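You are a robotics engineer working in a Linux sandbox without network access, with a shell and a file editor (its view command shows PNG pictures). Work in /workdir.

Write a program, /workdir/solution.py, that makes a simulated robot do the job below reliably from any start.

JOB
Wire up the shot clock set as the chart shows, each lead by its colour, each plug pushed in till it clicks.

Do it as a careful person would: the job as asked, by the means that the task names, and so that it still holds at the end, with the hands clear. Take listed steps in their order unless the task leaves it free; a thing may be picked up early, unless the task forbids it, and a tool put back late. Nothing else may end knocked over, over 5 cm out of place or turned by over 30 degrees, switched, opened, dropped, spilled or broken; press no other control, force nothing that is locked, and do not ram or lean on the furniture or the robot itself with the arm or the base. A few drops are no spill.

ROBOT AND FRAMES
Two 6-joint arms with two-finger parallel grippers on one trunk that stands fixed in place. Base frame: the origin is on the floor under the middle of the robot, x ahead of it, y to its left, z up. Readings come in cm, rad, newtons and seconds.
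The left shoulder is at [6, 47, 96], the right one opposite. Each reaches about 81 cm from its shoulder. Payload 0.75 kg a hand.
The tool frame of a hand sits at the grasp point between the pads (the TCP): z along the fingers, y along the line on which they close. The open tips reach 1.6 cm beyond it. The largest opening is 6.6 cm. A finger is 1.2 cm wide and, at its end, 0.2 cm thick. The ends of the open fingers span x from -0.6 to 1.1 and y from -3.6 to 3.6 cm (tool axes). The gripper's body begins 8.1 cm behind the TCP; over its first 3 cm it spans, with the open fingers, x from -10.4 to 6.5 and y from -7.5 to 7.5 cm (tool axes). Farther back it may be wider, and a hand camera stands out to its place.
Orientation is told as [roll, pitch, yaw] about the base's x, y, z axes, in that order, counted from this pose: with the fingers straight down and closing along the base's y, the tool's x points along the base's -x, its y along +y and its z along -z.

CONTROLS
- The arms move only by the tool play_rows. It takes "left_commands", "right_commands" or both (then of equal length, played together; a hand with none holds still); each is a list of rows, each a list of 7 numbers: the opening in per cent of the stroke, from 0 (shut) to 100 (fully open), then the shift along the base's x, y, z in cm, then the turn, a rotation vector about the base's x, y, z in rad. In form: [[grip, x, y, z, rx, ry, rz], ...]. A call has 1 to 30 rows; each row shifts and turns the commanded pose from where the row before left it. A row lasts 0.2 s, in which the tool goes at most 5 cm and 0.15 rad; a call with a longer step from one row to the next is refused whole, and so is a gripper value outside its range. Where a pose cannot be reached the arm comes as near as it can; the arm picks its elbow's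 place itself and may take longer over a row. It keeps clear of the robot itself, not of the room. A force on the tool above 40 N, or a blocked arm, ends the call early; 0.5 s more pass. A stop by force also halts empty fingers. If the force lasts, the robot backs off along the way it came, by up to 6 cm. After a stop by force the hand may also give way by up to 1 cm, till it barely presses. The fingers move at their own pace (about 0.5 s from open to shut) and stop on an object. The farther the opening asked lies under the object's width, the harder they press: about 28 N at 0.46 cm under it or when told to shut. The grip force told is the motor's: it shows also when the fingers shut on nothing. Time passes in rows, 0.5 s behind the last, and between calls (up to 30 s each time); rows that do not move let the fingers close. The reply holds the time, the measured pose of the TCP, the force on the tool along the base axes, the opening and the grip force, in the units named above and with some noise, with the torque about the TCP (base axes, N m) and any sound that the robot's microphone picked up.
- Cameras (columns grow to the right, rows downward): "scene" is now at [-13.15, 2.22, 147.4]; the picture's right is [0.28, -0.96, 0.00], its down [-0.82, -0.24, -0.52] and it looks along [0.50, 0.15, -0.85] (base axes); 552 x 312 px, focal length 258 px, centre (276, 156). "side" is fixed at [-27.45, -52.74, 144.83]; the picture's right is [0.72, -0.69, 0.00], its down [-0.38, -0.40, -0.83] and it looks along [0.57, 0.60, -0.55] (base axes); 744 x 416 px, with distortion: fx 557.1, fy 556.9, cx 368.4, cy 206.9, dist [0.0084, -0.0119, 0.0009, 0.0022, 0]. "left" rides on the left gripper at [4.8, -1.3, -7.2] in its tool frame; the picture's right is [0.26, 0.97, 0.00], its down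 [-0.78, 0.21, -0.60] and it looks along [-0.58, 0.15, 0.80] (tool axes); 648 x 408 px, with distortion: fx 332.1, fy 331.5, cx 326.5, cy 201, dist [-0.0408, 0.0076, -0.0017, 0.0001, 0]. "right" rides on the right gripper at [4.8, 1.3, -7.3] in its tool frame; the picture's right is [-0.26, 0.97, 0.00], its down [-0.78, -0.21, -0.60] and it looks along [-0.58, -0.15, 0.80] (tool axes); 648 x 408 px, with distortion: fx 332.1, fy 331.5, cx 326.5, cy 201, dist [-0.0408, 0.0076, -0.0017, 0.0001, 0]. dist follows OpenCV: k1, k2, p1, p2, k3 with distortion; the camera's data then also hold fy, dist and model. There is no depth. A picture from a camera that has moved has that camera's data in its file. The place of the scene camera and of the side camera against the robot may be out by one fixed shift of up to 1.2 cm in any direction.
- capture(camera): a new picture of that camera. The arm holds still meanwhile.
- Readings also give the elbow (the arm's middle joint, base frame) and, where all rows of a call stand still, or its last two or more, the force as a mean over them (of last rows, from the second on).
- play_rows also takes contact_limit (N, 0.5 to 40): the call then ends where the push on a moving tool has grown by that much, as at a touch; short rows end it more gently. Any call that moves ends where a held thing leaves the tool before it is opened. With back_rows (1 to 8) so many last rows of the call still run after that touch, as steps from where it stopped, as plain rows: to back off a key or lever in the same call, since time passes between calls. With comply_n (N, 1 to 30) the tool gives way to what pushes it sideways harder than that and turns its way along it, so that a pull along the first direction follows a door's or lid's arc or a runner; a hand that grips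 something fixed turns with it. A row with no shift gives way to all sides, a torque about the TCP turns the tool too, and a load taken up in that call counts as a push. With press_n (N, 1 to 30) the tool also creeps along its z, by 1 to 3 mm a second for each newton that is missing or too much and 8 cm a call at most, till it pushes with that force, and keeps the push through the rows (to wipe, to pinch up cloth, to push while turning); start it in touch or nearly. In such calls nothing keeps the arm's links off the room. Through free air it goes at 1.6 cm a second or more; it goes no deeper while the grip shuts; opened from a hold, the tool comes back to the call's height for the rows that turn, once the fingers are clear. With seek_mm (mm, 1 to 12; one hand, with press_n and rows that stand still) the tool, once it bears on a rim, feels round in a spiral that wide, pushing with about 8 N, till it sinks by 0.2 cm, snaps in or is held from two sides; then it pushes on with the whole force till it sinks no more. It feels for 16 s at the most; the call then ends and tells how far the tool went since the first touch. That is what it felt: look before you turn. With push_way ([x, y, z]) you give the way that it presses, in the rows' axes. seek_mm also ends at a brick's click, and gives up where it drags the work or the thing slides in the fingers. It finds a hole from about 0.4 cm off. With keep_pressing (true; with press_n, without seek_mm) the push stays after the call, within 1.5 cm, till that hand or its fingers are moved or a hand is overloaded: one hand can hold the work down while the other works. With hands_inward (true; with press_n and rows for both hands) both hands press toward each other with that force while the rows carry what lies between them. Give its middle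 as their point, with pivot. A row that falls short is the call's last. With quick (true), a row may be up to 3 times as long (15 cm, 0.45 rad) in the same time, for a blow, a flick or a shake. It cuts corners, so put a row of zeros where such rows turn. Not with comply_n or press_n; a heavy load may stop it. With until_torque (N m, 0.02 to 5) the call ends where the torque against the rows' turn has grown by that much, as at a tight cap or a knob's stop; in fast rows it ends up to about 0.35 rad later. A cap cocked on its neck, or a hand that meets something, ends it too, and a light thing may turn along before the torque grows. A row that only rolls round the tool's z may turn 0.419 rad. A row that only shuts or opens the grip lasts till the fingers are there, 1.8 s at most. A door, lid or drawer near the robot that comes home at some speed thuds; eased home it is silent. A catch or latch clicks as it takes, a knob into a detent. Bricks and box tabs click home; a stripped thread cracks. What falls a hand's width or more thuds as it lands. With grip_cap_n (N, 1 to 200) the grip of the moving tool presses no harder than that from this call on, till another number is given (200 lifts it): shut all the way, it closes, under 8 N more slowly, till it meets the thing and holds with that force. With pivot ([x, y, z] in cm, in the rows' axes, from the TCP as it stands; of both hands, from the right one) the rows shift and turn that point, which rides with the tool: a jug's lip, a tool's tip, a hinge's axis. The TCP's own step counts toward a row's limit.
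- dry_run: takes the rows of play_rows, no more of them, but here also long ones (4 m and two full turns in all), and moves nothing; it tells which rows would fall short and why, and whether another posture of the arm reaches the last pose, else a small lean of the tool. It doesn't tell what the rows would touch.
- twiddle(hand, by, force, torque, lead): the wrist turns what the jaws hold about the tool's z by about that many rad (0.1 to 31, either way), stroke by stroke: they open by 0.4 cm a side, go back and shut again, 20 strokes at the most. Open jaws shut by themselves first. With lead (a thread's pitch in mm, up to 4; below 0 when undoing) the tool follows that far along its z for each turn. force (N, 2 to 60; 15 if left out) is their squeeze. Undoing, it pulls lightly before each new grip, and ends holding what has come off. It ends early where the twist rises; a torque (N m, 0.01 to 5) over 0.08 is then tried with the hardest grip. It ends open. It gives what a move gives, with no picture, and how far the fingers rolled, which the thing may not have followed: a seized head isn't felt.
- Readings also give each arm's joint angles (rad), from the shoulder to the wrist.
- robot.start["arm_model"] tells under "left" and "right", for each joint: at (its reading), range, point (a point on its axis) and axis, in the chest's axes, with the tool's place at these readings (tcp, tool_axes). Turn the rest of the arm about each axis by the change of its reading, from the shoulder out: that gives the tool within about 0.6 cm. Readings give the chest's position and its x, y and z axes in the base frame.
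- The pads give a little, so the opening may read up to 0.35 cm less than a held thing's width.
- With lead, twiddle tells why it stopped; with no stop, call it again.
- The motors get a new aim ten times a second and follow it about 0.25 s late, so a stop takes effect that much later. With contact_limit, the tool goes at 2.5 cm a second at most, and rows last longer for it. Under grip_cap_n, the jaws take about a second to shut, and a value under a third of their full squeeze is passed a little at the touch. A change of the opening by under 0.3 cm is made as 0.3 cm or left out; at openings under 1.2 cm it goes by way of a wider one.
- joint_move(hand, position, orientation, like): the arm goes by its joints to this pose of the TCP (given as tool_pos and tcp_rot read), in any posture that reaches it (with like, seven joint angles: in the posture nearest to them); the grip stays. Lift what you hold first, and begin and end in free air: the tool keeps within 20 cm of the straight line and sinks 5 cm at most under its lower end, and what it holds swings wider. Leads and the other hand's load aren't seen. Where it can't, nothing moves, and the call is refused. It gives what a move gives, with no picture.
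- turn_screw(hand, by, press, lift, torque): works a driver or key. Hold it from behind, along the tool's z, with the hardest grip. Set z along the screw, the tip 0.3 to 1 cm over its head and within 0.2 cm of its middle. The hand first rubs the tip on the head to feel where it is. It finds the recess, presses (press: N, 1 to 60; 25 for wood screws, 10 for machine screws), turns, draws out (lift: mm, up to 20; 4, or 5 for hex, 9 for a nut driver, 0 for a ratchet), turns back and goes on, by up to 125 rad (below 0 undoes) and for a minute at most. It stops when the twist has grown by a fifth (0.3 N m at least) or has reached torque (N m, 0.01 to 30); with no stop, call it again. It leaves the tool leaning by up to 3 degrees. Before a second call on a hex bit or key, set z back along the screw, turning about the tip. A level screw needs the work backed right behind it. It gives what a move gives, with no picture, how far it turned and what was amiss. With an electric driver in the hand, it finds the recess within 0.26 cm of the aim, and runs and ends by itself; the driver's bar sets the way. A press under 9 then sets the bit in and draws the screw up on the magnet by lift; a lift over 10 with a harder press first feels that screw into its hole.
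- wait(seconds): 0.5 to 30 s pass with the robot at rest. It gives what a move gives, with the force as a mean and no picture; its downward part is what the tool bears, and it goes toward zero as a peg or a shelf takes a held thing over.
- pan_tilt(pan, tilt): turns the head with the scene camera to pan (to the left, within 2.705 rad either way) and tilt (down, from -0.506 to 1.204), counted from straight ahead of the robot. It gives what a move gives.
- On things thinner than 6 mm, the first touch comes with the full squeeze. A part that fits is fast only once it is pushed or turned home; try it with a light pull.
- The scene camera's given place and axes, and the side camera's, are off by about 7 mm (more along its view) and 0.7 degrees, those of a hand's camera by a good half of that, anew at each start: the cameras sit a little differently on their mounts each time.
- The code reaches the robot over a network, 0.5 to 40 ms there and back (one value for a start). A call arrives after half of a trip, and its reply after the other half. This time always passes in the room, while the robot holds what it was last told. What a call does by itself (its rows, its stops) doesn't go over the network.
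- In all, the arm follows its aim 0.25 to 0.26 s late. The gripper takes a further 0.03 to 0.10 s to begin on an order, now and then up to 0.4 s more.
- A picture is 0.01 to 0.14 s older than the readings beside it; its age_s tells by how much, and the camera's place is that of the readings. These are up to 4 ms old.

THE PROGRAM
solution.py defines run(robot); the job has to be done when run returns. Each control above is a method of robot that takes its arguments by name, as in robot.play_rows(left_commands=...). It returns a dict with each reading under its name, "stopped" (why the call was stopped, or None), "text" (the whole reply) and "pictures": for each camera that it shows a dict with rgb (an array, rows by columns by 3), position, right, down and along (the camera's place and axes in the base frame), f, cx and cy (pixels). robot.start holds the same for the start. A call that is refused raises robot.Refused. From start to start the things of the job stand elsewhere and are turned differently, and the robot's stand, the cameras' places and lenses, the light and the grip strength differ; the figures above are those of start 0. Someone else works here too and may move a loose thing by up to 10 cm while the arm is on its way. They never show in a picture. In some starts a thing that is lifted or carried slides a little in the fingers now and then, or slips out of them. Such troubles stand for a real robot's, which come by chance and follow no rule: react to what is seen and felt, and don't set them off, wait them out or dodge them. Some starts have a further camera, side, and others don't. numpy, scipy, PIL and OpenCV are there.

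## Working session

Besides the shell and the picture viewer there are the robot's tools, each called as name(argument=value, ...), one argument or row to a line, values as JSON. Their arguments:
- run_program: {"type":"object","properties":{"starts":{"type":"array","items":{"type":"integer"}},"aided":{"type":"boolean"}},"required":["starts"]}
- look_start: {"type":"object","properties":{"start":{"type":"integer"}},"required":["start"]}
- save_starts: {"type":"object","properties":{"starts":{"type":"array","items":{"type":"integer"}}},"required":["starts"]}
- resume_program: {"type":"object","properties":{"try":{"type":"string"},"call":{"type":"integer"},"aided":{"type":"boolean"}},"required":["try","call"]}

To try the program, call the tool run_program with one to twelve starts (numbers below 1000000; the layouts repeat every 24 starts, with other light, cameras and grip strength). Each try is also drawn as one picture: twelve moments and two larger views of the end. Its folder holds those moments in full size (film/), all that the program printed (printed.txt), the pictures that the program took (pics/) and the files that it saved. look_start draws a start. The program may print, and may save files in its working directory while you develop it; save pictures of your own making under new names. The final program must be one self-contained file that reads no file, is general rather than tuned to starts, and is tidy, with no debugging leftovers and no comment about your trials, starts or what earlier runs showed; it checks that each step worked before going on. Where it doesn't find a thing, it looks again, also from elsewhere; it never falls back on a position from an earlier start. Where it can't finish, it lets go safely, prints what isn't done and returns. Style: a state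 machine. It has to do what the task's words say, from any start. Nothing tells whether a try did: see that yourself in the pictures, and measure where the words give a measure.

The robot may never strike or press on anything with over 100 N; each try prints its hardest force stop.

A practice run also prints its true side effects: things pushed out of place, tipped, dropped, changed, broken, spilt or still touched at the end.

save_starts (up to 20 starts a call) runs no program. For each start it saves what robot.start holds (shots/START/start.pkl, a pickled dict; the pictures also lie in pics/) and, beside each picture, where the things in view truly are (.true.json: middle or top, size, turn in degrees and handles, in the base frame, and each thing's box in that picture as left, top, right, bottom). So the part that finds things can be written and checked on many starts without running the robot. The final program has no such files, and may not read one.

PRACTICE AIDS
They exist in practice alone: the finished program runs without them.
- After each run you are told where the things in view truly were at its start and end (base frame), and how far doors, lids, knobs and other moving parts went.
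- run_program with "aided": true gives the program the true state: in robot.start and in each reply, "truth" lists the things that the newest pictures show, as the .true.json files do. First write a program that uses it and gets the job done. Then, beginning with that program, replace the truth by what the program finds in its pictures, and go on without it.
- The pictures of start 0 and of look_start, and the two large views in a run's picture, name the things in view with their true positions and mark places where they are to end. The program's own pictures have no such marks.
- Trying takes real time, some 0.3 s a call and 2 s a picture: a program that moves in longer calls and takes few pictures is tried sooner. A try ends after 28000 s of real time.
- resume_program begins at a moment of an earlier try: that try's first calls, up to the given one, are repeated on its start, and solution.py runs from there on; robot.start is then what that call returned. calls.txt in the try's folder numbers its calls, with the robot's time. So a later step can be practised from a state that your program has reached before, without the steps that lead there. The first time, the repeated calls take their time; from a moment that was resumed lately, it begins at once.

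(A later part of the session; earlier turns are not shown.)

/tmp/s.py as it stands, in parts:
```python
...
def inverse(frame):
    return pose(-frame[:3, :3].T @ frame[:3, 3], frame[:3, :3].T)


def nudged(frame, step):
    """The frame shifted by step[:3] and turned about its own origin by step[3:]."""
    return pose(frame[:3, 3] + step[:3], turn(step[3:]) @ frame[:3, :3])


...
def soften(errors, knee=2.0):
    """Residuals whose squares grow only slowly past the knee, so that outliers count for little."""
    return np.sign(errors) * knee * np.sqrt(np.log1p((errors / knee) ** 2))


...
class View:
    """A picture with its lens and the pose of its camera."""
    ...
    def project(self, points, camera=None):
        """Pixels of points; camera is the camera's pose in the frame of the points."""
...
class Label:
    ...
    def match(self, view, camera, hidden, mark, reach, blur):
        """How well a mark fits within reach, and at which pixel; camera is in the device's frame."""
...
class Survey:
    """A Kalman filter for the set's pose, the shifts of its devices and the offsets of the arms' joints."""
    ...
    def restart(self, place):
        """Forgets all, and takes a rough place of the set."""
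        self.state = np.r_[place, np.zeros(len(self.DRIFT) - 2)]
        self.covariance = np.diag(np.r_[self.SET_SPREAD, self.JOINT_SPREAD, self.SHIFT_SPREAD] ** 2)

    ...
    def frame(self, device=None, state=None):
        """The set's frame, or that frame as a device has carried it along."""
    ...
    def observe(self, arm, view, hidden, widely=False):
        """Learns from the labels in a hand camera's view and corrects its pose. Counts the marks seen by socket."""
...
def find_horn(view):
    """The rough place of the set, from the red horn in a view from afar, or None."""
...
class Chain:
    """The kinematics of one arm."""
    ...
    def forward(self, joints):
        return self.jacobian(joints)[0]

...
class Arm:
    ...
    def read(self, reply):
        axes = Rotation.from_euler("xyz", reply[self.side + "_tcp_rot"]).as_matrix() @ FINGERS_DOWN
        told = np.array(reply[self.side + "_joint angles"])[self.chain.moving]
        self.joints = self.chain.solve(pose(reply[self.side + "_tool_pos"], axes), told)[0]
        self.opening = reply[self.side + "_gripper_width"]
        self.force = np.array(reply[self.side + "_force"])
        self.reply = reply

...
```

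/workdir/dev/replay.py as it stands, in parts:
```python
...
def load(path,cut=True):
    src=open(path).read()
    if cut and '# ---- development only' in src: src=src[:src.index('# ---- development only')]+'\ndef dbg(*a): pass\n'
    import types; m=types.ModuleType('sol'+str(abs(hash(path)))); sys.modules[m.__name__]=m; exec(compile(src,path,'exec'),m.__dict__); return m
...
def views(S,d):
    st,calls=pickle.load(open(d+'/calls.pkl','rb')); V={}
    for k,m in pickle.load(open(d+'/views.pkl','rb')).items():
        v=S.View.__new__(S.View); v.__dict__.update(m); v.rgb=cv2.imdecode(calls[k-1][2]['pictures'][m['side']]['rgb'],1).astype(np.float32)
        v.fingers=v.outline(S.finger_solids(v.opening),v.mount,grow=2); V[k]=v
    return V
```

```bash
cd /workdir && cat > dev/s2.py <<'E'
import pickle,numpy as np,sys,time,glob
sys.path.insert(0,'dev')
from replay import *
from scipy.optimize import least_squares
open('/tmp/s.py','w').write(''.join(open(f).read() for f in sorted(glob.glob('src/[1-5]*.py')))+'\n# ---- development only')
S=load('/tmp/s.py'); data=[]
for d in sys.argv[1:]:
    st,calls=pickle.load(open(d+'/calls.pkl','rb')); V=views(S,d); sv=S.Survey()
    sc=[c for c in calls if c[0]=='capture' and c[1]['camera']=='scene'][0][2]['pictures']['scene']
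    sv.restart(S.find_horn(S.View({**sc,'rgb':cv2.imdecode(sc['rgb'],1)})))
    class A: pass
    obs=[]
    for i,(k,v) in enumerate(list(V.items())[2:10]):
        v.light=v.rgb[...,1:].mean(2); a=A(); a.side=v.side; a.mount=v.mount; a.chain=S.Chain(st['arm_model'][v.side],np.array(st['chest position']))
        sv.observe(a,v,v.fingers,widely=True); cam=S.inverse(sv.frame())@v.pose
        L=[(m[0],m[1],px) for l in sv.labels.values() for m in l.marks for f,px in [l.match(v,cam,v.fingers,m,.2,1.0)] if f>.7]
        obs.append((a,v,np.array([(0,y,z) for y,z,_ in L]),np.array([p for *_,p in L])))
    data.append((sv,obs))
def fit(dx,dz,pitch):
    tot=0; P=[]
    for sv,obs in data:
        def res(x):
            s=np.r_[x[:18],np.zeros(12)]; r=[]; F=S.inverse(sv.frame(None,s))
            for i,(a,v,pts,px) in enumerate(obs):
                cam=F@S.nudged(a.chain.forward(v.joints+s[sv.JOINTS[a.side]]),x[18+6*i:24+6*i])@a.mount
                p=pts+np.outer(pts[:,2]<77,[dx,0,dz]); r.append(S.soften((v.project(p,cam)-px).ravel()/.3))
            return np.r_[np.concatenate(r),x[2:5]/[.15,.004,pitch],x[6:18]/sv.JOINT_SPREAD,x[18:]/np.tile(sv.PLAY,8)]
        f=least_squares(res,np.r_[sv.state[:18],np.zeros(48)],x_scale='jac',max_nfev=6); tot+=2*f.cost; P.append(np.degrees(f.x[4]))
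    return round(tot),np.round(P,2)
for dx,dz in ((0,0),(.03,0),(.06,0),(0,.03),(.03,-.02),(.06,-.03)): print(dx,dz,fit(dx,dz,.001)[0],fit(dx,dz,.03),flush=True)
E
time python3 dev/s2.py runs/015_start1 runs/015_start9 runs/015_start5 runs/015_start7
```

```text
0 0 188 (168, array([-1.34, -1.02, -0.99, -1.15]))
0.03 0 159 (152, array([-0.5 , -0.11, -0.07, -0.24]))
0.06 0 132 (123, array([0.49, 0.79, 0.83, 0.66]))
0 0.03 237 (239, array([-0.37, -0.02, -0.  , -0.16]))
0.03 -0.02 201 (185, array([-1.08, -0.77, -0.72, -0.89]))
0.06 -0.03 140 (133, array([-0.53, -0.21, -0.16, -0.33]))
real	0m38.097s
user	0m58.670s
sys	0m0.726s
```

```bash
cd /workdir && ls . src dev old && cat src/10_geometry.py src/20_camera.py
```

```text
.:
__pycache__
dev
old
pics
runs
shots
solution.py
src
start0

dev:
a.png
a1.png
a2.png
b.png
ba.pkl
ba.py
base.py
build.sh
cam.py
crop.py
debug.py
e1.py
exp1.py
exp10a.py
exp10b.py
exp2.py
exp3.py
exp4.py
exp5.py
exp6a.py
exp6b.py
exp7.py
exp8.py
exp9a.py
exp9b.py
face.py
fing.py
flex.py
fr.py
geo.py
grip.py
h1.py
j1.py
j2.py
j3.py
kin.py
km.py
m.py
m2.py
mont.py
p1.py
p2.py
p3.py
pushes.sh
replay.py
res.pkl
s1.py
s2.py
scene0.png
scene1.png
scene2.png
scene3.png
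show.py
side0.png
side1.png
side2.png
side3.png
t1.py
tr2.py
truth.py
v006.pkl

old:
src_v1

src:
10_geometry.py
20_camera.py
30_face.py
40_plug.py
50_arm.py
"""Wires up the shot clock set: seven plugs, each into the socket that the chart gives it.

The hand cameras do all fine work. The printed labels on the set calibrate both arms as they go,
and a model of the plug is fitted to the pictures, on the table and in the fingers.
Lengths are in cm, poses are 4 x 4 matrices, and angles are in rad unless they say degrees.
"""
from collections import Counter
from dataclasses import dataclass
from itertools import product

import cv2
import numpy as np
from scipy.linalg import block_diag
from scipy.optimize import least_squares
from scipy.spatial.transform import Rotation

# ---------------------------------------------------------------------------- the set and its chart
# The set's frame: x = 0 is the front of the devices and x goes into them, y runs to the left from
# the middle of their board, z is the height over the floor.

TABLE_Z = 73.0
BOARD_Z = 74.0
SOCKET_Z = 77.6
LABEL_Z = 75.815
SOCKETS = {  # name: (y, label, width of the label)
    "horn INPUT": (33.0, "INPUT", 3.89),
    "clock HORN": (21.5, "HORN", 3.93),
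    "clock INPUT": (12.5, "INPUT", 3.89),
    "console ARROW": (2.5, "ARROW", 3.89),
    "console DATA": (-3.5, "DATA", 3.72),
    "console CLOCK": (-9.5, "CLOCK", 3.915),
    "console SWITCH": (-15.5, "SWITCH", 3.88),
    "arrow INPUT": (-30.0, "INPUT", 3.89),
}
DEVICES = {  # name: (low corner, high corner)
    "horn": ((0, 27.5, BOARD_Z), (9, 38.5, 85.5)),
    "clock": ((0, 9, BOARD_Z), (9, 25, 87.5)),
    "console": ((0, -19, BOARD_Z), (9.5, 6, 81)),
    "arrow": ((0, -38, BOARD_Z), (9, -22, 85.5)),
}
BOARD = ((-1.2, -40, TABLE_Z), (10.8, 40, BOARD_Z))
CHART = ((13, -35, TABLE_Z), (35, 25, 108))
WIRING = {  # socket: colour of its lead, in the order of the work
    "console SWITCH": "white",
    "arrow INPUT": "yellow",
    "console CLOCK": "blue",
    "console ARROW": "yellow",
    "clock INPUT": "blue",
    "horn INPUT": "red",
    "clock HORN": "red",
}

# A plug's frame: x runs toward the tip, from the shoulder where the pin leaves the barrel.
# Each part is a list of (x, radius).
PIN = [(0.0, 0.3175), (2.85, 0.3175), (3.0, 0.18)]
BARREL = [(0.0, 0.757), (-2.75, 0.757), (-3.0, 0.54)]
BOOT = [(-3.0, 0.42), (-4.0, 0.29)]
PIN_LENGTH = PIN[-1][0]
PLUG_RADIUS = 0.7


def device_of(socket):
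    return socket.split()[0]


# ---------------------------------------------------------------------------- poses

def turn(vector):
    return cv2.Rodrigues(np.asarray(vector, float))[0]


def turn_vector(matrix):
    return Rotation.from_matrix(matrix).as_rotvec()


def pose(position=(0, 0, 0), axes=np.eye(3)):
    result = np.eye(4)
    result[:3, :3], result[:3, 3] = axes, position
    return result


def apply(frame, points):
    return np.asarray(points, float) @ frame[:3, :3].T + frame[:3, 3]


def inverse(frame):
    return pose(-frame[:3, :3].T @ frame[:3, 3], frame[:3, :3].T)


def nudged(frame, step):
    """The frame shifted by step[:3] and turned about its own origin by step[3:]."""
    return pose(frame[:3, 3] + step[:3], turn(step[3:]) @ frame[:3, :3])


def shifted(frame, shift):
    return pose(frame[:3, 3] + shift, frame[:3, :3])


def difference(goal, frame):
    """The step for which nudged(frame, step) is the goal."""
    return np.r_[goal[:3, 3] - frame[:3, 3], turn_vector(goal[:3, :3] @ frame[:3, :3].T)]


def heading(yaw, pitch=0.0, roll=0.0):
    """Axes from degrees; a positive pitch lowers x."""
    return Rotation.from_euler("xyz", [roll, pitch, yaw], degrees=True).as_matrix()


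def yaw_of(frame):
    return float(np.degrees(np.arctan2(frame[1, 0], frame[0, 0])))


def unit(vectors):
    return vectors / (np.linalg.norm(vectors, axis=-1, keepdims=True) + 1e-12)


def cross_matrix(v):
    return np.array([[0, -v[2], v[1]], [v[2], 0, -v[0]], [-v[1], v[0], 0]])


def soften(errors, knee=2.0):
    """Residuals whose squares grow only slowly past the knee, so that outliers count for little."""
    return np.sign(errors) * knee * np.sqrt(np.log1p((errors / knee) ** 2))


FINGERS_DOWN = np.diag([-1.0, 1.0, -1.0])


def hand_axes(yaw, tilt, roll=0.0):
    """The tool's axes for a camera that looks toward yaw, with the fingertips tilted that way."""
    return heading(yaw, 0, roll) @ heading(0, -tilt) @ FINGERS_DOWN


# ---------------------------------------------------------------------------- pictures

class View:
    """A picture with its lens and the pose of its camera."""

    def __init__(self, picture):
        self.rgb = np.asarray(picture["rgb"], np.float32)
        self.light = self.rgb[..., 1:].mean(2)
        axes = np.array([picture["right"], picture["down"], picture["along"]], float).T
        self.pose = pose(picture["position"], Rotation.from_matrix(axes).as_matrix())
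        self.focal = np.array([picture["f"], picture.get("fy", picture["f"])], float)
        self.centre = np.array([picture["cx"], picture["cy"]], float)
        self.dist = np.array(picture.get("dist", np.zeros(5)), float)
        self.size = np.array(self.rgb.shape[1::-1])

    def project(self, points, camera=None):
        """Pixels of points; camera is the camera's pose in the frame of the points."""
        camera = self.pose if camera is None else camera
        local = (np.asarray(points, float) - camera[:3, 3]) @ camera[:3, :3]
        depth = np.maximum(local[..., 2], 0.05)
        x, y = local[..., 0] / depth, local[..., 1] / depth
        k1, k2, p1, p2, k3 = self.dist
        r2 = np.minimum(x * x + y * y, 3.0)
        gain = 1 + r2 * (k1 + r2 * (k2 + r2 * k3))
        bent = np.stack([x * gain + 2 * p1 * x * y + p2 * (r2 + 2 * x * x),
                         y * gain + 2 * p2 * x * y + p1 * (r2 + 2 * y * y)], -1)
        return bent * self.focal + self.centre

    def rays(self, pixels, camera=None):
        camera = self.pose if camera is None else camera
        lens = np.array([[self.focal[0], 0, self.centre[0]], [0, self.focal[1], self.centre[1]], [0, 0, 1]])
        flat = cv2.undistortPoints(np.asarray(pixels, float).reshape(-1, 1, 2), lens, self.dist)[:, 0]
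        return np.c_[flat, np.ones(len(flat))] @ camera[:3, :3].T

    def at_height(self, pixels, z):
        """Where the pixels' rays meet the level z; far away for rays that do not."""
        rays, eye = self.rays(pixels), self.pose[:3, 3]
        return eye + rays * ((z - eye[2]) / np.minimum(rays[:, 2], -1e-3))[:, None]

    def holds(self, pixels, margin=2):
        return np.all((pixels >= margin) & (pixels <= self.size - 1 - margin), axis=-1)

    def outline(self, solids, camera=None, grow=0):
        """A mask of the convex solids, each given by its corners."""
        camera = self.pose if camera is None else camera
        mask = np.zeros(self.rgb.shape[:2], np.uint8)
        for corners in solids:
            corners = np.asarray(corners, float)
            depth = (corners - camera[:3, 3]) @ camera[:3, 2] - 1.0
            cuts = [a + (b - a) * da / (da - db) for a, da in zip(corners, depth) if da > 0
                    for b, db in zip(corners, depth) if db <= 0]
            ahead = np.array([*corners[depth > 0], *cuts])
            if len(ahead) >= 3:
                hull = cv2.convexHull(self.project(ahead, camera).round().astype(np.int32))
                cv2.fillConvexPoly(mask, hull, 1)
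        return cv2.dilate(mask, np.ones((2 * grow + 1,) * 2, np.uint8)) > 0


def sample(image, pixels):
    """The image's values at a table of pixels."""
    return cv2.remap(image, pixels.astype(np.float32), None, cv2.INTER_LINEAR, borderMode=cv2.BORDER_REPLICATE)


def box_corners(low, high):
    return np.array([(x, y, z) for x in (low[0], high[0]) for y in (low[1], high[1]) for z in (low[2], high[2])], float)


def summit(before, top, after):
    """How far a parabola's summit lies from the middle one of three values."""
    return 0.5 * (before - after) / np.minimum(before - 2 * top + after, -1e-9)


def find_edges(image, pixels, normals, reach, least):
    """The steepest fall (in colour: change) along each normal, within reach: its pixel, and whether there is one."""
    steps = np.arange(-reach - 1.0, reach + 1.1, 0.5)
    profiles = sample(image, pixels[:, None] + steps[:, None] * normals[:, None])
    falls, steps = profiles[:, :-4] - profiles[:, 4:], steps[2:-2]
    if falls.ndim == 3:
        falls = np.linalg.norm(falls, axis=2)
    best = np.argmax(falls * (1 - 0.3 * (steps / reach) ** 2), axis=1)
    inner, rows = best.clip(1, len(steps) - 2), np.arange(len(best))
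    fine = summit(falls[rows, inner - 1], falls[rows, inner], falls[rows, inner + 1]).clip(-1, 1)
    found = (best == inner) & (falls[rows, inner] > least)
    return pixels + (steps[inner] + 0.5 * fine)[:, None] * normals, found


# ---------------------------------------------------------------------------- the fingers in the picture

# Edges of one finger that show against the table, as (from, to, samples); y counts from the pad.
FINGER_EDGES = [((-1.80, 0.438, -3.0), (-0.195, 0.0, 1.6), 14),
                ((-0.195, 0.0, 1.6), (0.805, 0.0, 1.6), 6),
                ((0.805, 0.17, 1.6), (1.53, 1.734, -2.0), 14)]
FINGERTIP = np.array([0.305, 0.0, 1.6])
FINGER_SOLID = np.array([(-0.195, 0, 1.6), (0.805, 0, 1.6), (-0.195, 0.17, 1.6), (0.805, 0.17, 1.6),
                         (-2.7, 0.65, -5.5), (2.35, 0.6, -4.3), (-2.4, 2.6, -4.5), (2.1, 2.6, -3.8),
                         (2.75, 0.65, -5.3), (2.75, 2.7, -5.3)])


def finger_solids(opening):
    return [(FINGER_SOLID + (0, opening / 2, 0)) * (1, side, 1) for side in (-1, 1)]


def fit_mount(views, opening, nominal):
    """The hand camera's pose in the tool frame, from the open fingers' outline, or None."""
    points, along = [], []
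    for side in (-1, 1):
        for start, end, count in FINGER_EDGES:
            line = (np.linspace(start, end, count + 2)[1:-1] + (0, opening / 2, 0)) * (1, side, 1)
            points += list(line)
            along += [side * (line[1] - line[0])] * count
    points, along = np.array(points), np.array(along)
    shades = [-np.minimum(cv2.GaussianBlur(view.rgb.mean(2), (0, 0), 0.8), 150) for view in views]
    project, step = views[0].project, np.zeros(6)
    for reach in (36, 24, 12, 6, 4):
        pixels = project(points, nudged(nominal, step))
        normals = unit(project(points + 0.1 * along, nudged(nominal, step)) - pixels)[:, ::-1] * (1, -1)
        edges = [find_edges(shade, pixels, normals, reach, 15) for shade in shades]

        def misses(trial):
            seen = project(points, nudged(nominal, trial))
            return np.concatenate([((seen - edge) * normals).sum(1)[found] for edge, found in edges])

        spread = np.repeat([0.3, 0.004], 3)
        step = least_squares(lambda trial: np.r_[soften(misses(trial) * 10 / reach, 1.0), trial / spread], step).x
    return nudged(nominal, step) if np.sum(np.abs(misses(step)) < 1) > 0.6 * len(points) else None
```

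```bash
cd /workdir && cat src/30_face.py
```

```text
# ---------------------------------------------------------------------------- the labelled front of the set

def arc(x, y, rx, ry, first, last):
    return [(x + rx * np.cos(a), y + ry * np.sin(a)) for a in np.radians(np.linspace(first, last, 13))]


GLYPHS = {  # letter: (advance, strokes) in hundredths of the type size
    "A": (72, [[(9, 0), (36, 66), (63, 0)], [(20, 23), (52, 23)]]),
    "C": (72, [arc(39, 34, 27.5, 29.5, 35, 325)]),
    "D": (72, [[(14, 6), (14, 63), *arc(35, 34.5, 27, 28.5, 90, -90), (14, 6)]]),
    "H": (72, [[(14, 0), (14, 69)], [(58, 0), (58, 69)], [(14, 35), (58, 35)]]),
    "I": (28, [[(14, 0), (14, 69)]]),
    "K": (72, [[(14, 0), (14, 69)], [(60, 69), (14, 24)], [(32, 39), (63, 0)]]),
    "L": (61, [[(14, 69), (14, 6), (58, 6)]]),
    "N": (72, [[(13, 0), (13, 69), (59, 0), (59, 69)]]),
    "O": (78, [arc(39, 34, 27.5, 29.5, 0, 360)]),
    "P": (67, [[(14, 0), (14, 63), *arc(39, 46.5, 17, 16.5, 90, -90), (14, 30)]]),
    "R": (72, [[(14, 0), (14, 63), *arc(43, 47.5, 17, 15.5, 90, -90), (14, 32)], [(42, 32), (62, 0)]]),
    "S": (67, [arc(33, 50, 20, 14, 15, 260) + arc(34, 20, 22, 15, 80, -170)]),
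    "T": (61, [[(1, 63), (60, 63)], [(30.5, 63), (30.5, 0)]]),
    "U": (72, [[(13, 69), *arc(36, 27, 22.5, 22, 180, 360), (58.5, 69)]]),
    "W": (94, [[(7, 69), (26, 2), (47, 67), (68, 2), (87, 69)]]),
}


class Label:
    """A drawing of one socket's ring and word, and the search for its marks in a picture."""

    CELL = 0.04
    SHAPE = (120, 140)

    def __init__(self, socket):
        middle, word, width = SOCKETS[socket]
        self.device = device_of(socket)
        self.corner = np.array([middle + 2.8, LABEL_Z + 3.0])
        self.whole = (middle, LABEL_Z + 0.65, 2.2, 1.7)  # a mark is (y, z, half width, half height)
        self.marks = [(middle, SOCKET_Z, 0.6, 0.6)]
        fine = 4
        cell = self.CELL / fine
        canvas = np.zeros(np.multiply(self.SHAPE, fine), np.uint8)

        def cells(y, z):
            return (self.corner - np.stack([y, z], -1)) / cell + (fine - 1) / 2

        def stroke(y, z, thickness):
            line = np.round(16 * cells(y, z)).astype(np.int32)
            cv2.polylines(canvas, [line], False, 255, round(thickness / cell), cv2.LINE_AA, 4)

        advances = [GLYPHS[letter][0] - 7.4 * (word[i:i + 2] in ("AT", "TA")) for i, letter in enumerate(word)]
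        size, left = width / sum(advances), middle + 0.02 + width / 2
        for letter, advance in zip(word, advances):
            for line in map(np.array, GLYPHS[letter][1]):
                stroke(left - size * line[:, 0], LABEL_Z + size * (line[:, 1] - 34.5), 13 * size)
            self.marks.append((left - size * advance / 2, LABEL_Z, 0.55, 0.7))
            left -= size * advance
        top, foot = (round(cells(middle, LABEL_Z + size * height)[1]) for height in (35, -35))
        canvas[:top] = canvas[foot:] = 0
        angles = np.linspace(0, 2 * np.pi, 41)
        stroke(middle + 0.41 * np.cos(angles), SOCKET_Z + 0.41 * np.sin(angles), 0.07)
        drawing = cv2.resize(canvas, self.SHAPE[::-1], interpolation=cv2.INTER_AREA).astype(np.float32)
        self.drawings = {blur: cv2.GaussianBlur(drawing, (0, 0), blur) for blur in (1.0, 1.5, 2.5)}

    def match(self, view, camera, hidden, mark, reach, blur):
        """How well a mark fits within reach, and at which pixel; camera is in the device's frame."""
        y, z = mark[:2]
        if camera[0, 3] > -3 or not view.holds(view.project((0, y, z), camera), -30 * reach):
            return 0.0, None
        wide, high, more = (int(length / self.CELL) for length in (*mark[2:], reach))
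        rim = 7
        rows, columns = np.mgrid[-high - more - rim:high + more + rim + 1, -wide - more - rim:wide + more + rim + 1]
        grid = np.stack([0 * rows, y - self.CELL * columns, z - self.CELL * rows], -1)
        pixels = view.project(grid, camera).astype(np.float32)
        flat = cv2.remap(view.light, pixels, None, cv2.INTER_CUBIC, borderMode=cv2.BORDER_REPLICATE)
        shown = cv2.remap((~hidden).view(np.uint8), pixels, None, cv2.INTER_NEAREST)[rim:-rim, rim:-rim]
        strokes = cv2.morphologyEx(cv2.GaussianBlur(flat, (0, 0), 0.7), cv2.MORPH_TOPHAT, np.ones((11, 11), np.uint8))
        strokes = strokes[rim:-rim, rim:-rim] * shown
        if strokes.max() < 7:
            return 0.0, None
        strokes += np.random.default_rng(0).random(strokes.shape, np.float32)
        if blur > 2:
            strokes = cv2.GaussianBlur(strokes, (0, 0), blur)
        patch = cv2.getRectSubPix(self.drawings[blur], (2 * wide + 1, 2 * high + 1), tuple((self.corner - (y, z)) / self.CELL))
        fits = cv2.matchTemplate(strokes, patch, cv2.TM_CCOEFF_NORMED)
        i, j = np.unravel_index(fits.argmax(), fits.shape)
        if not (0 < i < 2 * more and 0 < j < 2 * more) or shown[i:i + 2 * high, j:j + 2 * wide].mean() < 0.7:
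            return 0.0, None
        across = j - more + summit(*fits[i, j - 1:j + 2])
        down = i - more + summit(*fits[i - 1:i + 2, j])
        return fits[i, j], view.project((0, y - across * self.CELL, z - down * self.CELL), camera)


class Survey:
    """A Kalman filter for the set's pose, the shifts of its devices and the offsets of the arms' joints."""

    SET = slice(0, 6)
    JOINTS = {"left": slice(6, 12), "right": slice(12, 18)}
    SHIFTS = {device: slice(18 + 3 * i, 21 + 3 * i) for i, device in enumerate(DEVICES)}
    SET_SPREAD = np.array([2.0, 2.5, 0.15, 0.004, 0.012, 0.06])
    JOINT_SPREAD = np.tile(np.radians([0.8, 0.7, 0.6, 2.5, 2.0, 2.5]), 2)
    SHIFT_SPREAD = np.tile([0.01, 0.01, 0.001], len(DEVICES))
    DRIFT = np.r_[0.01, 0.01, 0.002, 0.00005, 0.0002, 0.0002, JOINT_SPREAD / 40, SHIFT_SPREAD / 5]
    PLAY = np.repeat([0.06, 0.005], 3)  # of the hand, anew in each view

    def __init__(self):
        self.labels = {socket: Label(socket) for socket in SOCKETS}
        self.restart((0.0, 0.0))

    def restart(self, place):
        """Forgets all, and takes a rough place of the set."""
        self.state = np.r_[place, np.zeros(len(self.DRIFT) - 2)]
        self.covariance = np.diag(np.r_[self.SET_SPREAD, self.JOINT_SPREAD, self.SHIFT_SPREAD] ** 2)

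    def doubt(self, part, spread):
        """Allows that a part of the state has changed by about that much."""
        self.covariance[part, part] += np.diag(np.square(spread))

    def frame(self, device=None, state=None):
        """The set's frame, or that frame as a device has carried it along."""
        state = self.state if state is None else state
        frame = pose(state[:3] + (0, 0, SOCKET_Z), turn(state[3:6])) @ pose((0, 0, -SOCKET_Z))
        if device is None:
            return frame
        x, y, yaw = state[self.SHIFTS[device]]
        middle = np.mean(DEVICES[device], axis=0)
        return frame @ pose(middle + (x, y, 0), turn((0, 0, yaw))) @ pose(-middle)

    def socket(self, name):
        """The pose of a plug that is fully in that socket."""
        return self.frame(device_of(name)) @ pose((0, SOCKETS[name][0], SOCKET_Z))

    def observe(self, arm, view, hidden, widely=False):
        """Learns from the labels in a hand camera's view and corrects its pose. Counts the marks seen by socket."""
        prior = np.r_[self.state, np.zeros(6)]
        root = np.linalg.cholesky(block_diag(self.covariance + np.diag(self.DRIFT ** 2), np.diag(self.PLAY ** 2)))

        def eye(state):
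            return nudged(arm.chain.forward(view.joints + state[self.JOINTS[arm.side]]), state[-6:]) @ arm.mount

        def cameras(step):
            state = prior + root @ step
            camera = eye(state)
            return {device: inverse(self.frame(device, state)) @ camera for device in DEVICES}

        def solve(sightings, noise, step):
            devices, points, pixels = (np.array(column) for column in zip(*[
                (device_of(socket), (0, *mark[:2]), pixel) for socket, mark, pixel in sightings]))

            def misses(trial):
                seen = np.zeros_like(pixels)
                for device, camera in cameras(trial).items():
                    seen[devices == device] = view.project(points[devices == device], camera)
                return (seen - pixels).ravel() / noise

            base = misses(step)
            slope = np.transpose([misses(step + nudge) - base for nudge in 1e-3 * np.eye(len(step))]) / 1e-3
            fit = least_squares(lambda trial: np.r_[soften(base + slope @ (trial - step)), trial], step)
            close = np.linalg.norm(misses(fit.x).reshape(-1, 2), axis=1) < 3
            return fit.x, fit.jac, Counter(sighting[0] for sighting, good in zip(sightings, close) if good)

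        def refine(step):
            for reach, blur, least, noise in ((0.5, 1.5, 0.6, 1.2), (0.3, 1.0, 0.7, 0.5), (0.2, 1.0, 0.7, 0.3)):
                camera = cameras(step)
                sightings = [(socket, mark, pixel) for socket, label in self.labels.items() for mark in label.marks
                             for fit, pixel in [label.match(view, camera[label.device], hidden, mark, reach, blur)]
                             if fit > least]
                if not sightings:
                    return step, None, Counter()
                step, slope, seen = solve(sightings, noise, step)
            return step, slope, seen

        still = np.zeros(len(prior))
        step, slope, seen = refine(still)
        if widely:
            camera = cameras(still)
            words = [(*label.match(view, camera[label.device], hidden, label.whole, 4.5, 2.5), socket)
                     for socket, label in self.labels.items() if seen[socket] < 3]
            for fit, pixel, socket in sorted(words, key=lambda word: -word[0])[:3]:
                if fit > 0.45 and seen[socket] < 3:
                    other = refine(solve([(socket, self.labels[socket].whole, pixel)], 0.5, still)[0])
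                    if other[2].total() >= max(5, seen.total() + 3):
                        step, slope, seen = other
        if seen.total() < (5 if widely else 1):
            return Counter()
        state = prior + root @ step
        self.state = state[:-6]
        self.covariance = (root @ np.linalg.solve(slope.T @ slope, root.T))[:-6, :-6]
        view.pose = eye(state)
        return seen


def find_horn(view):
    """The rough place of the set, from the red horn in a view from afar, or None."""
    red = (colour_score(view.rgb, "red") > 0.5).astype(np.uint8)
    red = cv2.morphologyEx(red, cv2.MORPH_OPEN, np.ones((3, 3), np.uint8))
    count, labels, stats, _ = cv2.connectedComponentsWithStats(red)
    corners = box_corners(*DEVICES["horn"])
    best, best_miss = None, 3.0
    for label in range(1, count):
        left, top, width, height, _ = stats[label]
        seen = np.array([left, top, left + width, top + height]) - 0.5
        middle = view.at_height([(seen[:2] + seen[2:]) / 2], corners[:, 2].mean())[0]
        if not (30 < middle[0] < 90 and abs(middle[1]) < 70):
            continue

        def misses(place):
            pixels = view.project(corners + (*place, 0))
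            return np.r_[pixels.min(0), pixels.max(0)] - seen

        fit = least_squares(misses, (middle - corners.mean(0))[:2])
        if np.abs(fit.fun).mean() < best_miss:
            best, best_miss = fit.x, np.abs(fit.fun).mean()
    return best
```

```bash
cd /workdir && cat src/40_plug.py src/50_arm.py dev/debug.py dev/build.sh
```

```text
# ---------------------------------------------------------------------------- plugs in the picture

def colour_score(rgb, colour):
    """About 1 where a pixel has a lead's colour, about 0 on wood and on dark things."""
    red, green, blue = np.moveaxis(cv2.GaussianBlur(rgb, (0, 0), 0.7), -1, 0)
    if colour == "red":
        score = ((red - np.maximum(green, blue)) / (red + 12) - 0.25) / 0.3
    elif colour == "blue":
        score = ((blue - red) / (blue + 15) - 0.15) / 0.35
    elif colour == "yellow":
        score = ((np.minimum(green, red) - blue) / (green + 10) - 0.45) / 0.3 * np.clip((green / (red + 1) - 0.55) / 0.15, 0, 1)
    else:
        score = (np.minimum(np.minimum(red, green), blue) - 100) / 90
    return np.clip(score, 0, 1)


def lathe(profile, sides):
    angles = (np.arange(sides) + 0.5) * 2 * np.pi / sides
    return np.array([(x, radius * np.cos(a), radius * np.sin(a)) for x, radius in profile for a in angles])


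PARTS = {"pin": lathe(PIN, 16), "barrel": lathe(BARREL, 8), "boot": lathe(BOOT, 12)}


def contour(view, camera):
    """The outline of each part of a plug, as its points, their pixels and the outward normals there."""
    eye, covered, result = camera[0, 3], [], {}
    for name, corners in sorted(PARTS.items(), key=lambda part: max(part[1][:, 0].min() - eye, eye - part[1][:, 0].max())):
        flat = view.project(corners, camera).astype(np.float32)
        order = cv2.convexHull(flat, returnPoints=False)[:, 0]
        points, normals = [], []
        for a, b in zip(order, np.roll(order, -1)):
            count = max(1, round(np.linalg.norm(flat[b] - flat[a]) / 2))
            points += [corners[a] + (corners[b] - corners[a]) * (i + 0.5) / count for i in range(count)]
            normals += [unit(flat[b] - flat[a])[::-1] * (1, -1)] * count
        points, normals = np.array(points), np.array(normals)
        pixels = view.project(points, camera)
        shown = view.holds(pixels) & [all(cv2.pointPolygonTest(hull, pixel, True) < -1.5 for hull in covered)
                                      for pixel in map(tuple, pixels)]
        shown &= sample(view.fingers.astype(np.uint8), pixels[None])[0] == 0
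        result[name] = points[shown], pixels[shown], normals[shown]
        covered.append(flat[order])
    return result


def fit_plug(sights, colour, guess, spread, reaches=(8, 5, 3, 2, 2)):
    """Fits the plug's outline to views, each given with its camera's pose in the frame of the guess.

    spread tells how far off the guess may be in its own axes. Gives the pose and the share of
    the barrel's outline that was found there.
    """
    images = [{"barrel": colour_score(view.rgb, colour), "pin": cv2.GaussianBlur(view.rgb, (0, 0), 0.7),
               "boot": -np.minimum(cv2.GaussianBlur(view.rgb.max(2), (0, 0), 0.7), 90)} for view, _ in sights]
    least = {"barrel": 0.2, "boot": 6, "pin": 12}

    def placed(step):
        return guess @ pose(step[:3], turn(step[3:] * (0, 1, 1)) @ turn(step[3:] * (1, 0, 0)))

    step = np.zeros(6)
    for reach in reaches:
        pairs = []
        for (view, camera), image in zip(sights, images):
            for name, (points, pixels, normals) in contour(view, inverse(placed(step)) @ camera).items():
                if len(points) and (name != "pin" or reach <= 3):
                    edges, found = find_edges(image[name], pixels, normals, reach, least[name])
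                    if reach <= 2:
                        edges, sharp = find_edges(image["pin"], edges, normals, 2, 8)
                        found &= sharp
                    pairs.append((name, view, camera, points, edges, normals, found))

        def misses(trial, only=None):
            frame = placed(trial)
            return np.concatenate([[]] + [((view.project(apply(frame, points), camera) - edges) * normals).sum(1)[found]
                                          for name, view, camera, points, edges, normals, found in pairs if only in (None, name)])

        step = least_squares(lambda trial: np.r_[soften(misses(trial) * 4 / reach, 1.0) / 2, trial / spread], step).x
    expected = sum(len(pair[3]) for pair in pairs if pair[0] == "barrel")
    return placed(step), np.sum(np.abs(misses(step, "barrel")) < 1) / max(expected, 12)


# Points about the barrel's middle, with the colour (+1) or its absence (-1) that a plug shows there.
PROBES = [(weight, np.array([(x, y, 0.0) for x in xs for y in ys])) for weight, xs, ys in (
    (1.0, np.linspace(-1.25, 1.25, 6), (-0.5, 0, 0.5)),
    (-0.4, (-1, 0, 1), (-1.15, 1.15)),
    (-0.5, (2.5, 3.0, 3.5, 4.0), (0,)),
    (0.3, (-2.9, -3.3), (0,)))]
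BOOT_PROBE = np.array([(-1.9, 0, 0.2), (-2.15, 0, 0.2)])
LYING_SPREAD = np.array([0.6, 0.6, 0.25, 0.4, 0.07, 0.15])
BARREL_MIDDLE = np.array([-1.5, 0, 0])


def find_plugs(view, colour, z, hidden):
    """The poses of the plugs of a colour that lie at about the height z."""
    score = colour_score(view.rgb, colour) * ~hidden
    dark = np.clip((90 - view.rgb.max(2)) / 35, 0, 1) * ~hidden
    thickness = cv2.distanceTransform((score > 0.5).astype(np.uint8), cv2.DIST_L2, 5)
    rows, columns = np.nonzero(thickness > 2.5)
    if not len(rows):
        return []
    middles = view.at_height(np.c_[columns, rows], z)
    depth = (middles - view.pose[:3, 3]) @ view.pose[:3, 2]
    radius = thickness[rows, columns] * depth / view.focal[0]
    middles = np.unique(np.round(5 * middles[(radius > 0.4) & (radius < 1.3) & (depth < 60)]), axis=0)[:20000] / 5
    if not len(middles):
        return []
    middles[:, 2] = z
    yaws = np.arange(0, 360, 8)

    def mean_at(image, points, yaw):
        return sample(image, view.project(middles[:, None] + points @ heading(yaw).T)).mean(1)

    merit = np.array([sum(weight * mean_at(score, points, yaw) for weight, points in PROBES)
                      + 0.3 * mean_at(dark, BOOT_PROBE, yaw) for yaw in yaws])
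    plugs = []
    while merit.max() > 0.9:
        yaw, place = np.unravel_index(merit.argmax(), merit.shape)
        guess = pose(middles[place], heading(yaws[yaw])) @ pose(-BARREL_MIDDLE)
        plug, share = fit_plug([(view, view.pose)], colour, guess, LYING_SPREAD)
        dbg('      cand', colour, round(merit.max(), 2), round(share, 2), plug[:3, 3], round(yaw_of(plug)))
        if share > 0.55:
            plugs.append(plug)
        merit[:, (np.abs(apply(inverse(guess), middles) - BARREL_MIDDLE) < (2.2, 1.0, 9)).all(1)] = 0
    return plugs
# ---------------------------------------------------------------------------- the arms

class Chain:
    """The kinematics of one arm."""

    def __init__(self, model, chest):
        moving = [i for i, axis in enumerate(model["axis"]) if np.any(axis)]
        self.moving = moving
        self.zero = np.array(model["at"])[moving]
        self.limits = np.array(model["range"])[moving]
        self.points = np.array(model["point"])[moving] + chest
        self.axes = unit(np.array(model["axis"])[moving])
        self.tool = pose(np.add(model["tcp"], chest), Rotation.from_matrix(np.transpose(model["tool_axes"])).as_matrix())

    def jacobian(self, joints):
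        """The tool's pose, and its step per rad of each joint."""
        frame, axes, points = np.eye(4), [], []
        for axis, point, angle in zip(self.axes, self.points, joints - self.zero):
            axes.append(frame[:3, :3] @ axis)
            points.append(apply(frame, point))
            rotation = turn(axis * angle)
            frame = frame @ pose(point - rotation @ point, rotation)
        tool = frame @ self.tool
        return tool, np.vstack([np.cross(axes, tool[:3, 3] - np.array(points)).T, np.transpose(axes)])

    def forward(self, joints):
        return self.jacobian(joints)[0]

    def solve(self, goal, joints):
        """The joints near the given ones that bring the tool to the goal, and whether they do."""
        weights = np.repeat([1.0, 20.0], 3)
        for _ in range(30):
            tool, jacobian = self.jacobian(joints)
            miss = difference(goal, tool) * weights
            if np.abs(miss).max() < 0.002:
                return joints, True
            jacobian = jacobian * weights[:, None]
            step = np.linalg.solve(jacobian.T @ jacobian + 0.02 * np.eye(6), jacobian.T @ miss)
            joints = joints + step * min(1.0, 0.4 / np.abs(step).max())
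        return joints, False


class Arm:
    """One arm. Its goals and its pose are true ones: the joints' offsets and friction are allowed for."""

    STROKE = 6.6
    FRICTION = np.radians([0.1, 0.55, 0.45, 0.15, 0.15, 0.15])  # how far each joint trails its aim

    def __init__(self, robot, side, survey):
        self.robot, self.side, self.survey = robot, side, survey
        self.chain = Chain(robot.start["arm_model"][side], np.array(robot.start["chest position"]))
        self.read(robot.start)
        self.aim = self.joints.copy()   # the joints of the commanded pose
        self.wanted = self.joints.copy()  # the joints that the last move was to reach
        self.bias = np.zeros(6)         # the middle of the band in which the joints rest, from the aim
        self.grip = 100.0
        self.nominal_mount = inverse(self.chain.forward(self.joints)) @ View(robot.start["pictures"][side]).pose
        self.mount = self.nominal_mount

    def read(self, reply):
        axes = Rotation.from_euler("xyz", reply[self.side + "_tcp_rot"]).as_matrix() @ FINGERS_DOWN
        told = np.array(reply[self.side + "_joint angles"])[self.chain.moving]
        self.joints = self.chain.solve(pose(reply[self.side + "_tool_pos"], axes), told)[0]
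        self.opening = reply[self.side + "_gripper_width"]
        self.force = np.array(reply[self.side + "_force"])
        self.reply = reply

    @property
    def offsets(self):
        return self.survey.offsets[self.side]

    @property
    def tool(self):
        return self.chain.forward(self.joints + self.offsets)

    def look(self):
        view = View(self.robot.capture(camera=self.side)["pictures"][self.side])
        self.joints = view.joints = self.chain.solve(view.pose @ inverse(self.nominal_mount), self.joints)[0]
        view.pose = self.tool @ self.mount
        view.fingers = view.outline(finger_solids(self.opening), self.mount, grow=2)
        return view

    def play(self, steps, **options):
        rows = [[self.grip, *map(float, step)] for step in steps]
        self.read(self.robot.play_rows(**{self.side + "_commands": rows}, **options))
        return self.reply

    def set_opening(self, opening, **options):
        self.grip = float(np.clip(100 * opening / self.STROKE, 0, 100))
        return self.play(np.zeros((2, 6)), **options)

    def steer(self, aims, speed):
        """Moves the commanded pose in straight lines through the poses of these joints."""
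        steps, here, before = [], self.chain.forward(self.aim), self.joints
        for there in map(self.chain.forward, aims):
            step = difference(there, here)
            count = int(np.ceil(max(np.linalg.norm(step[:3]) / speed, np.linalg.norm(step[3:]) / 0.13, 1e-6)))
            steps += [step / count] * count
            here = there
        steps.append(np.zeros(6))
        for first in range(0, len(steps), 30):
            if self.play(steps[first:first + 30])["stopped"]:
                self.aim = self.joints + self.bias
                return False
        self.aim = aims[-1]
        return True

    def trace(self, goals, joints=None):
        """The joints at each goal, reached in straight lines, or None if the way is not feasible."""
        joints = self.joints + self.offsets if joints is None else joints
        here, result = self.chain.forward(joints), []
        for goal in goals:
            step = difference(goal, here)
            count = int(np.ceil(max(np.linalg.norm(step[:3]) / 3, np.linalg.norm(step[3:]) / 0.15, 1e-6)))
            for part in np.linspace(0, 1, count + 1)[1:]:
                before = joints
                joints, reached = self.chain.solve(nudged(here, step * part), joints)
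                if not reached:
                    return None
            result.append((joints - self.offsets, joints - before))
            here = goal
        return result

    def move(self, *goals, speed=3.0):
        """Goes in straight lines through the goals. False if it was stopped or cannot get there."""
        way = self.trace(goals)
        if way is None:
            return False
        aims = [joints + self.bias + np.tanh(stride / 0.004) * self.FRICTION for joints, stride in way]
        self.wanted = way[-1][0]
        if not self.steer(aims, speed):
            return False
        self.bias += 0.3 * np.clip(self.wanted - self.joints, -0.01, 0.01)
        return True

    def creep(self, goal, gain=0.7):
        """A short step that goes on from the last one and makes good what that one missed."""
        joints, reached = self.chain.solve(goal, self.joints + self.offsets)
        lag = self.aim - self.wanted + gain * (self.wanted - self.joints)
        self.wanted = joints - self.offsets
        return reached and self.steer([self.wanted + lag], 0.6)


# ---- development only
import pickle as _pk, time as _tm
np.set_printoptions(precision=2, suppress=True, linewidth=200)
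_LOG = open('log.txt', 'w')
_SPY = []
def dbg(*a): print('#%d' % len(_SPY[0].calls) if _SPY else '', *a, file=_LOG, flush=True)
def _eul(p): return Rotation.from_matrix(p[:3, :3]).as_euler('xyz', degrees=True)
class _Spy:
    def __init__(s, r):
        s.r = r; s.start = r.start; s.Refused = r.Refused; s.calls = []; s.old = []
        if 'RESUME' in globals():
            s.start, old = _pk.load(open('/workdir/runs/%s/calls.pkl' % RESUME[0], 'rb')); s.old = old[:RESUME[1]]
    def __getattr__(s, n):
        def f(**k):
            if len(s.calls) < len(s.old):
                c = s.old[len(s.calls)]; assert c[0] == n, (len(s.calls), c[0], n); s.calls.append(c); e = dict(c[2])
                if 'refused' in e: raise s.Refused(e['refused'])
                e['pictures'] = {c: {**p, 'rgb': cv2.imdecode(p['rgb'], 1)} for c, p in e['pictures'].items()}
                return e
            try: d = getattr(s.r, n)(**k)
            except s.Refused as x:
                s.calls.append((n, k, {'refused': str(x)})); dbg('REFUSED', n, x); raise
            e = dict(d)
            if 'pictures' in e: e['pictures'] = {c: {**p, 'rgb': cv2.imencode('.png', np.ascontiguousarray(p['rgb']))[1]} for c, p in e['pictures'].items()}
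            s.calls.append((n, k, e))
            if d.get('heard'): dbg('HEARD', d['heard'])
            if d.get('stopped'): dbg('STOPPED', d['stopped'])
            return d
        return f
_VIEWS = {}
_look = Arm.look
def _spy_look(a):
    v = _look(a); _VIEWS[len(_SPY[0].calls)] = (v, a.mount, a.opening, a.survey.frame, a.side); return v
Arm.look = _spy_look
_run = run
def run(robot):
    spy = _Spy(robot); _SPY.append(spy)
    try: _run(spy)
    finally:
        _pk.dump((spy.start, spy.calls), open('calls.pkl', 'wb'))
        _pk.dump({k: dict({n: x for n, x in v.__dict__.items() if n in ('pose', 'focal', 'centre', 'dist', 'size', 'joints')}, mount=m, opening=o, frame=f, side=s) for k, (v, m, o, f, s) in _VIEWS.items()}, open('views.pkl', 'wb'))
#!/bin/sh
cd /workdir; cat src/[1-8]*.py "$@" > solution.py; python3 -m py_compile solution.py
```

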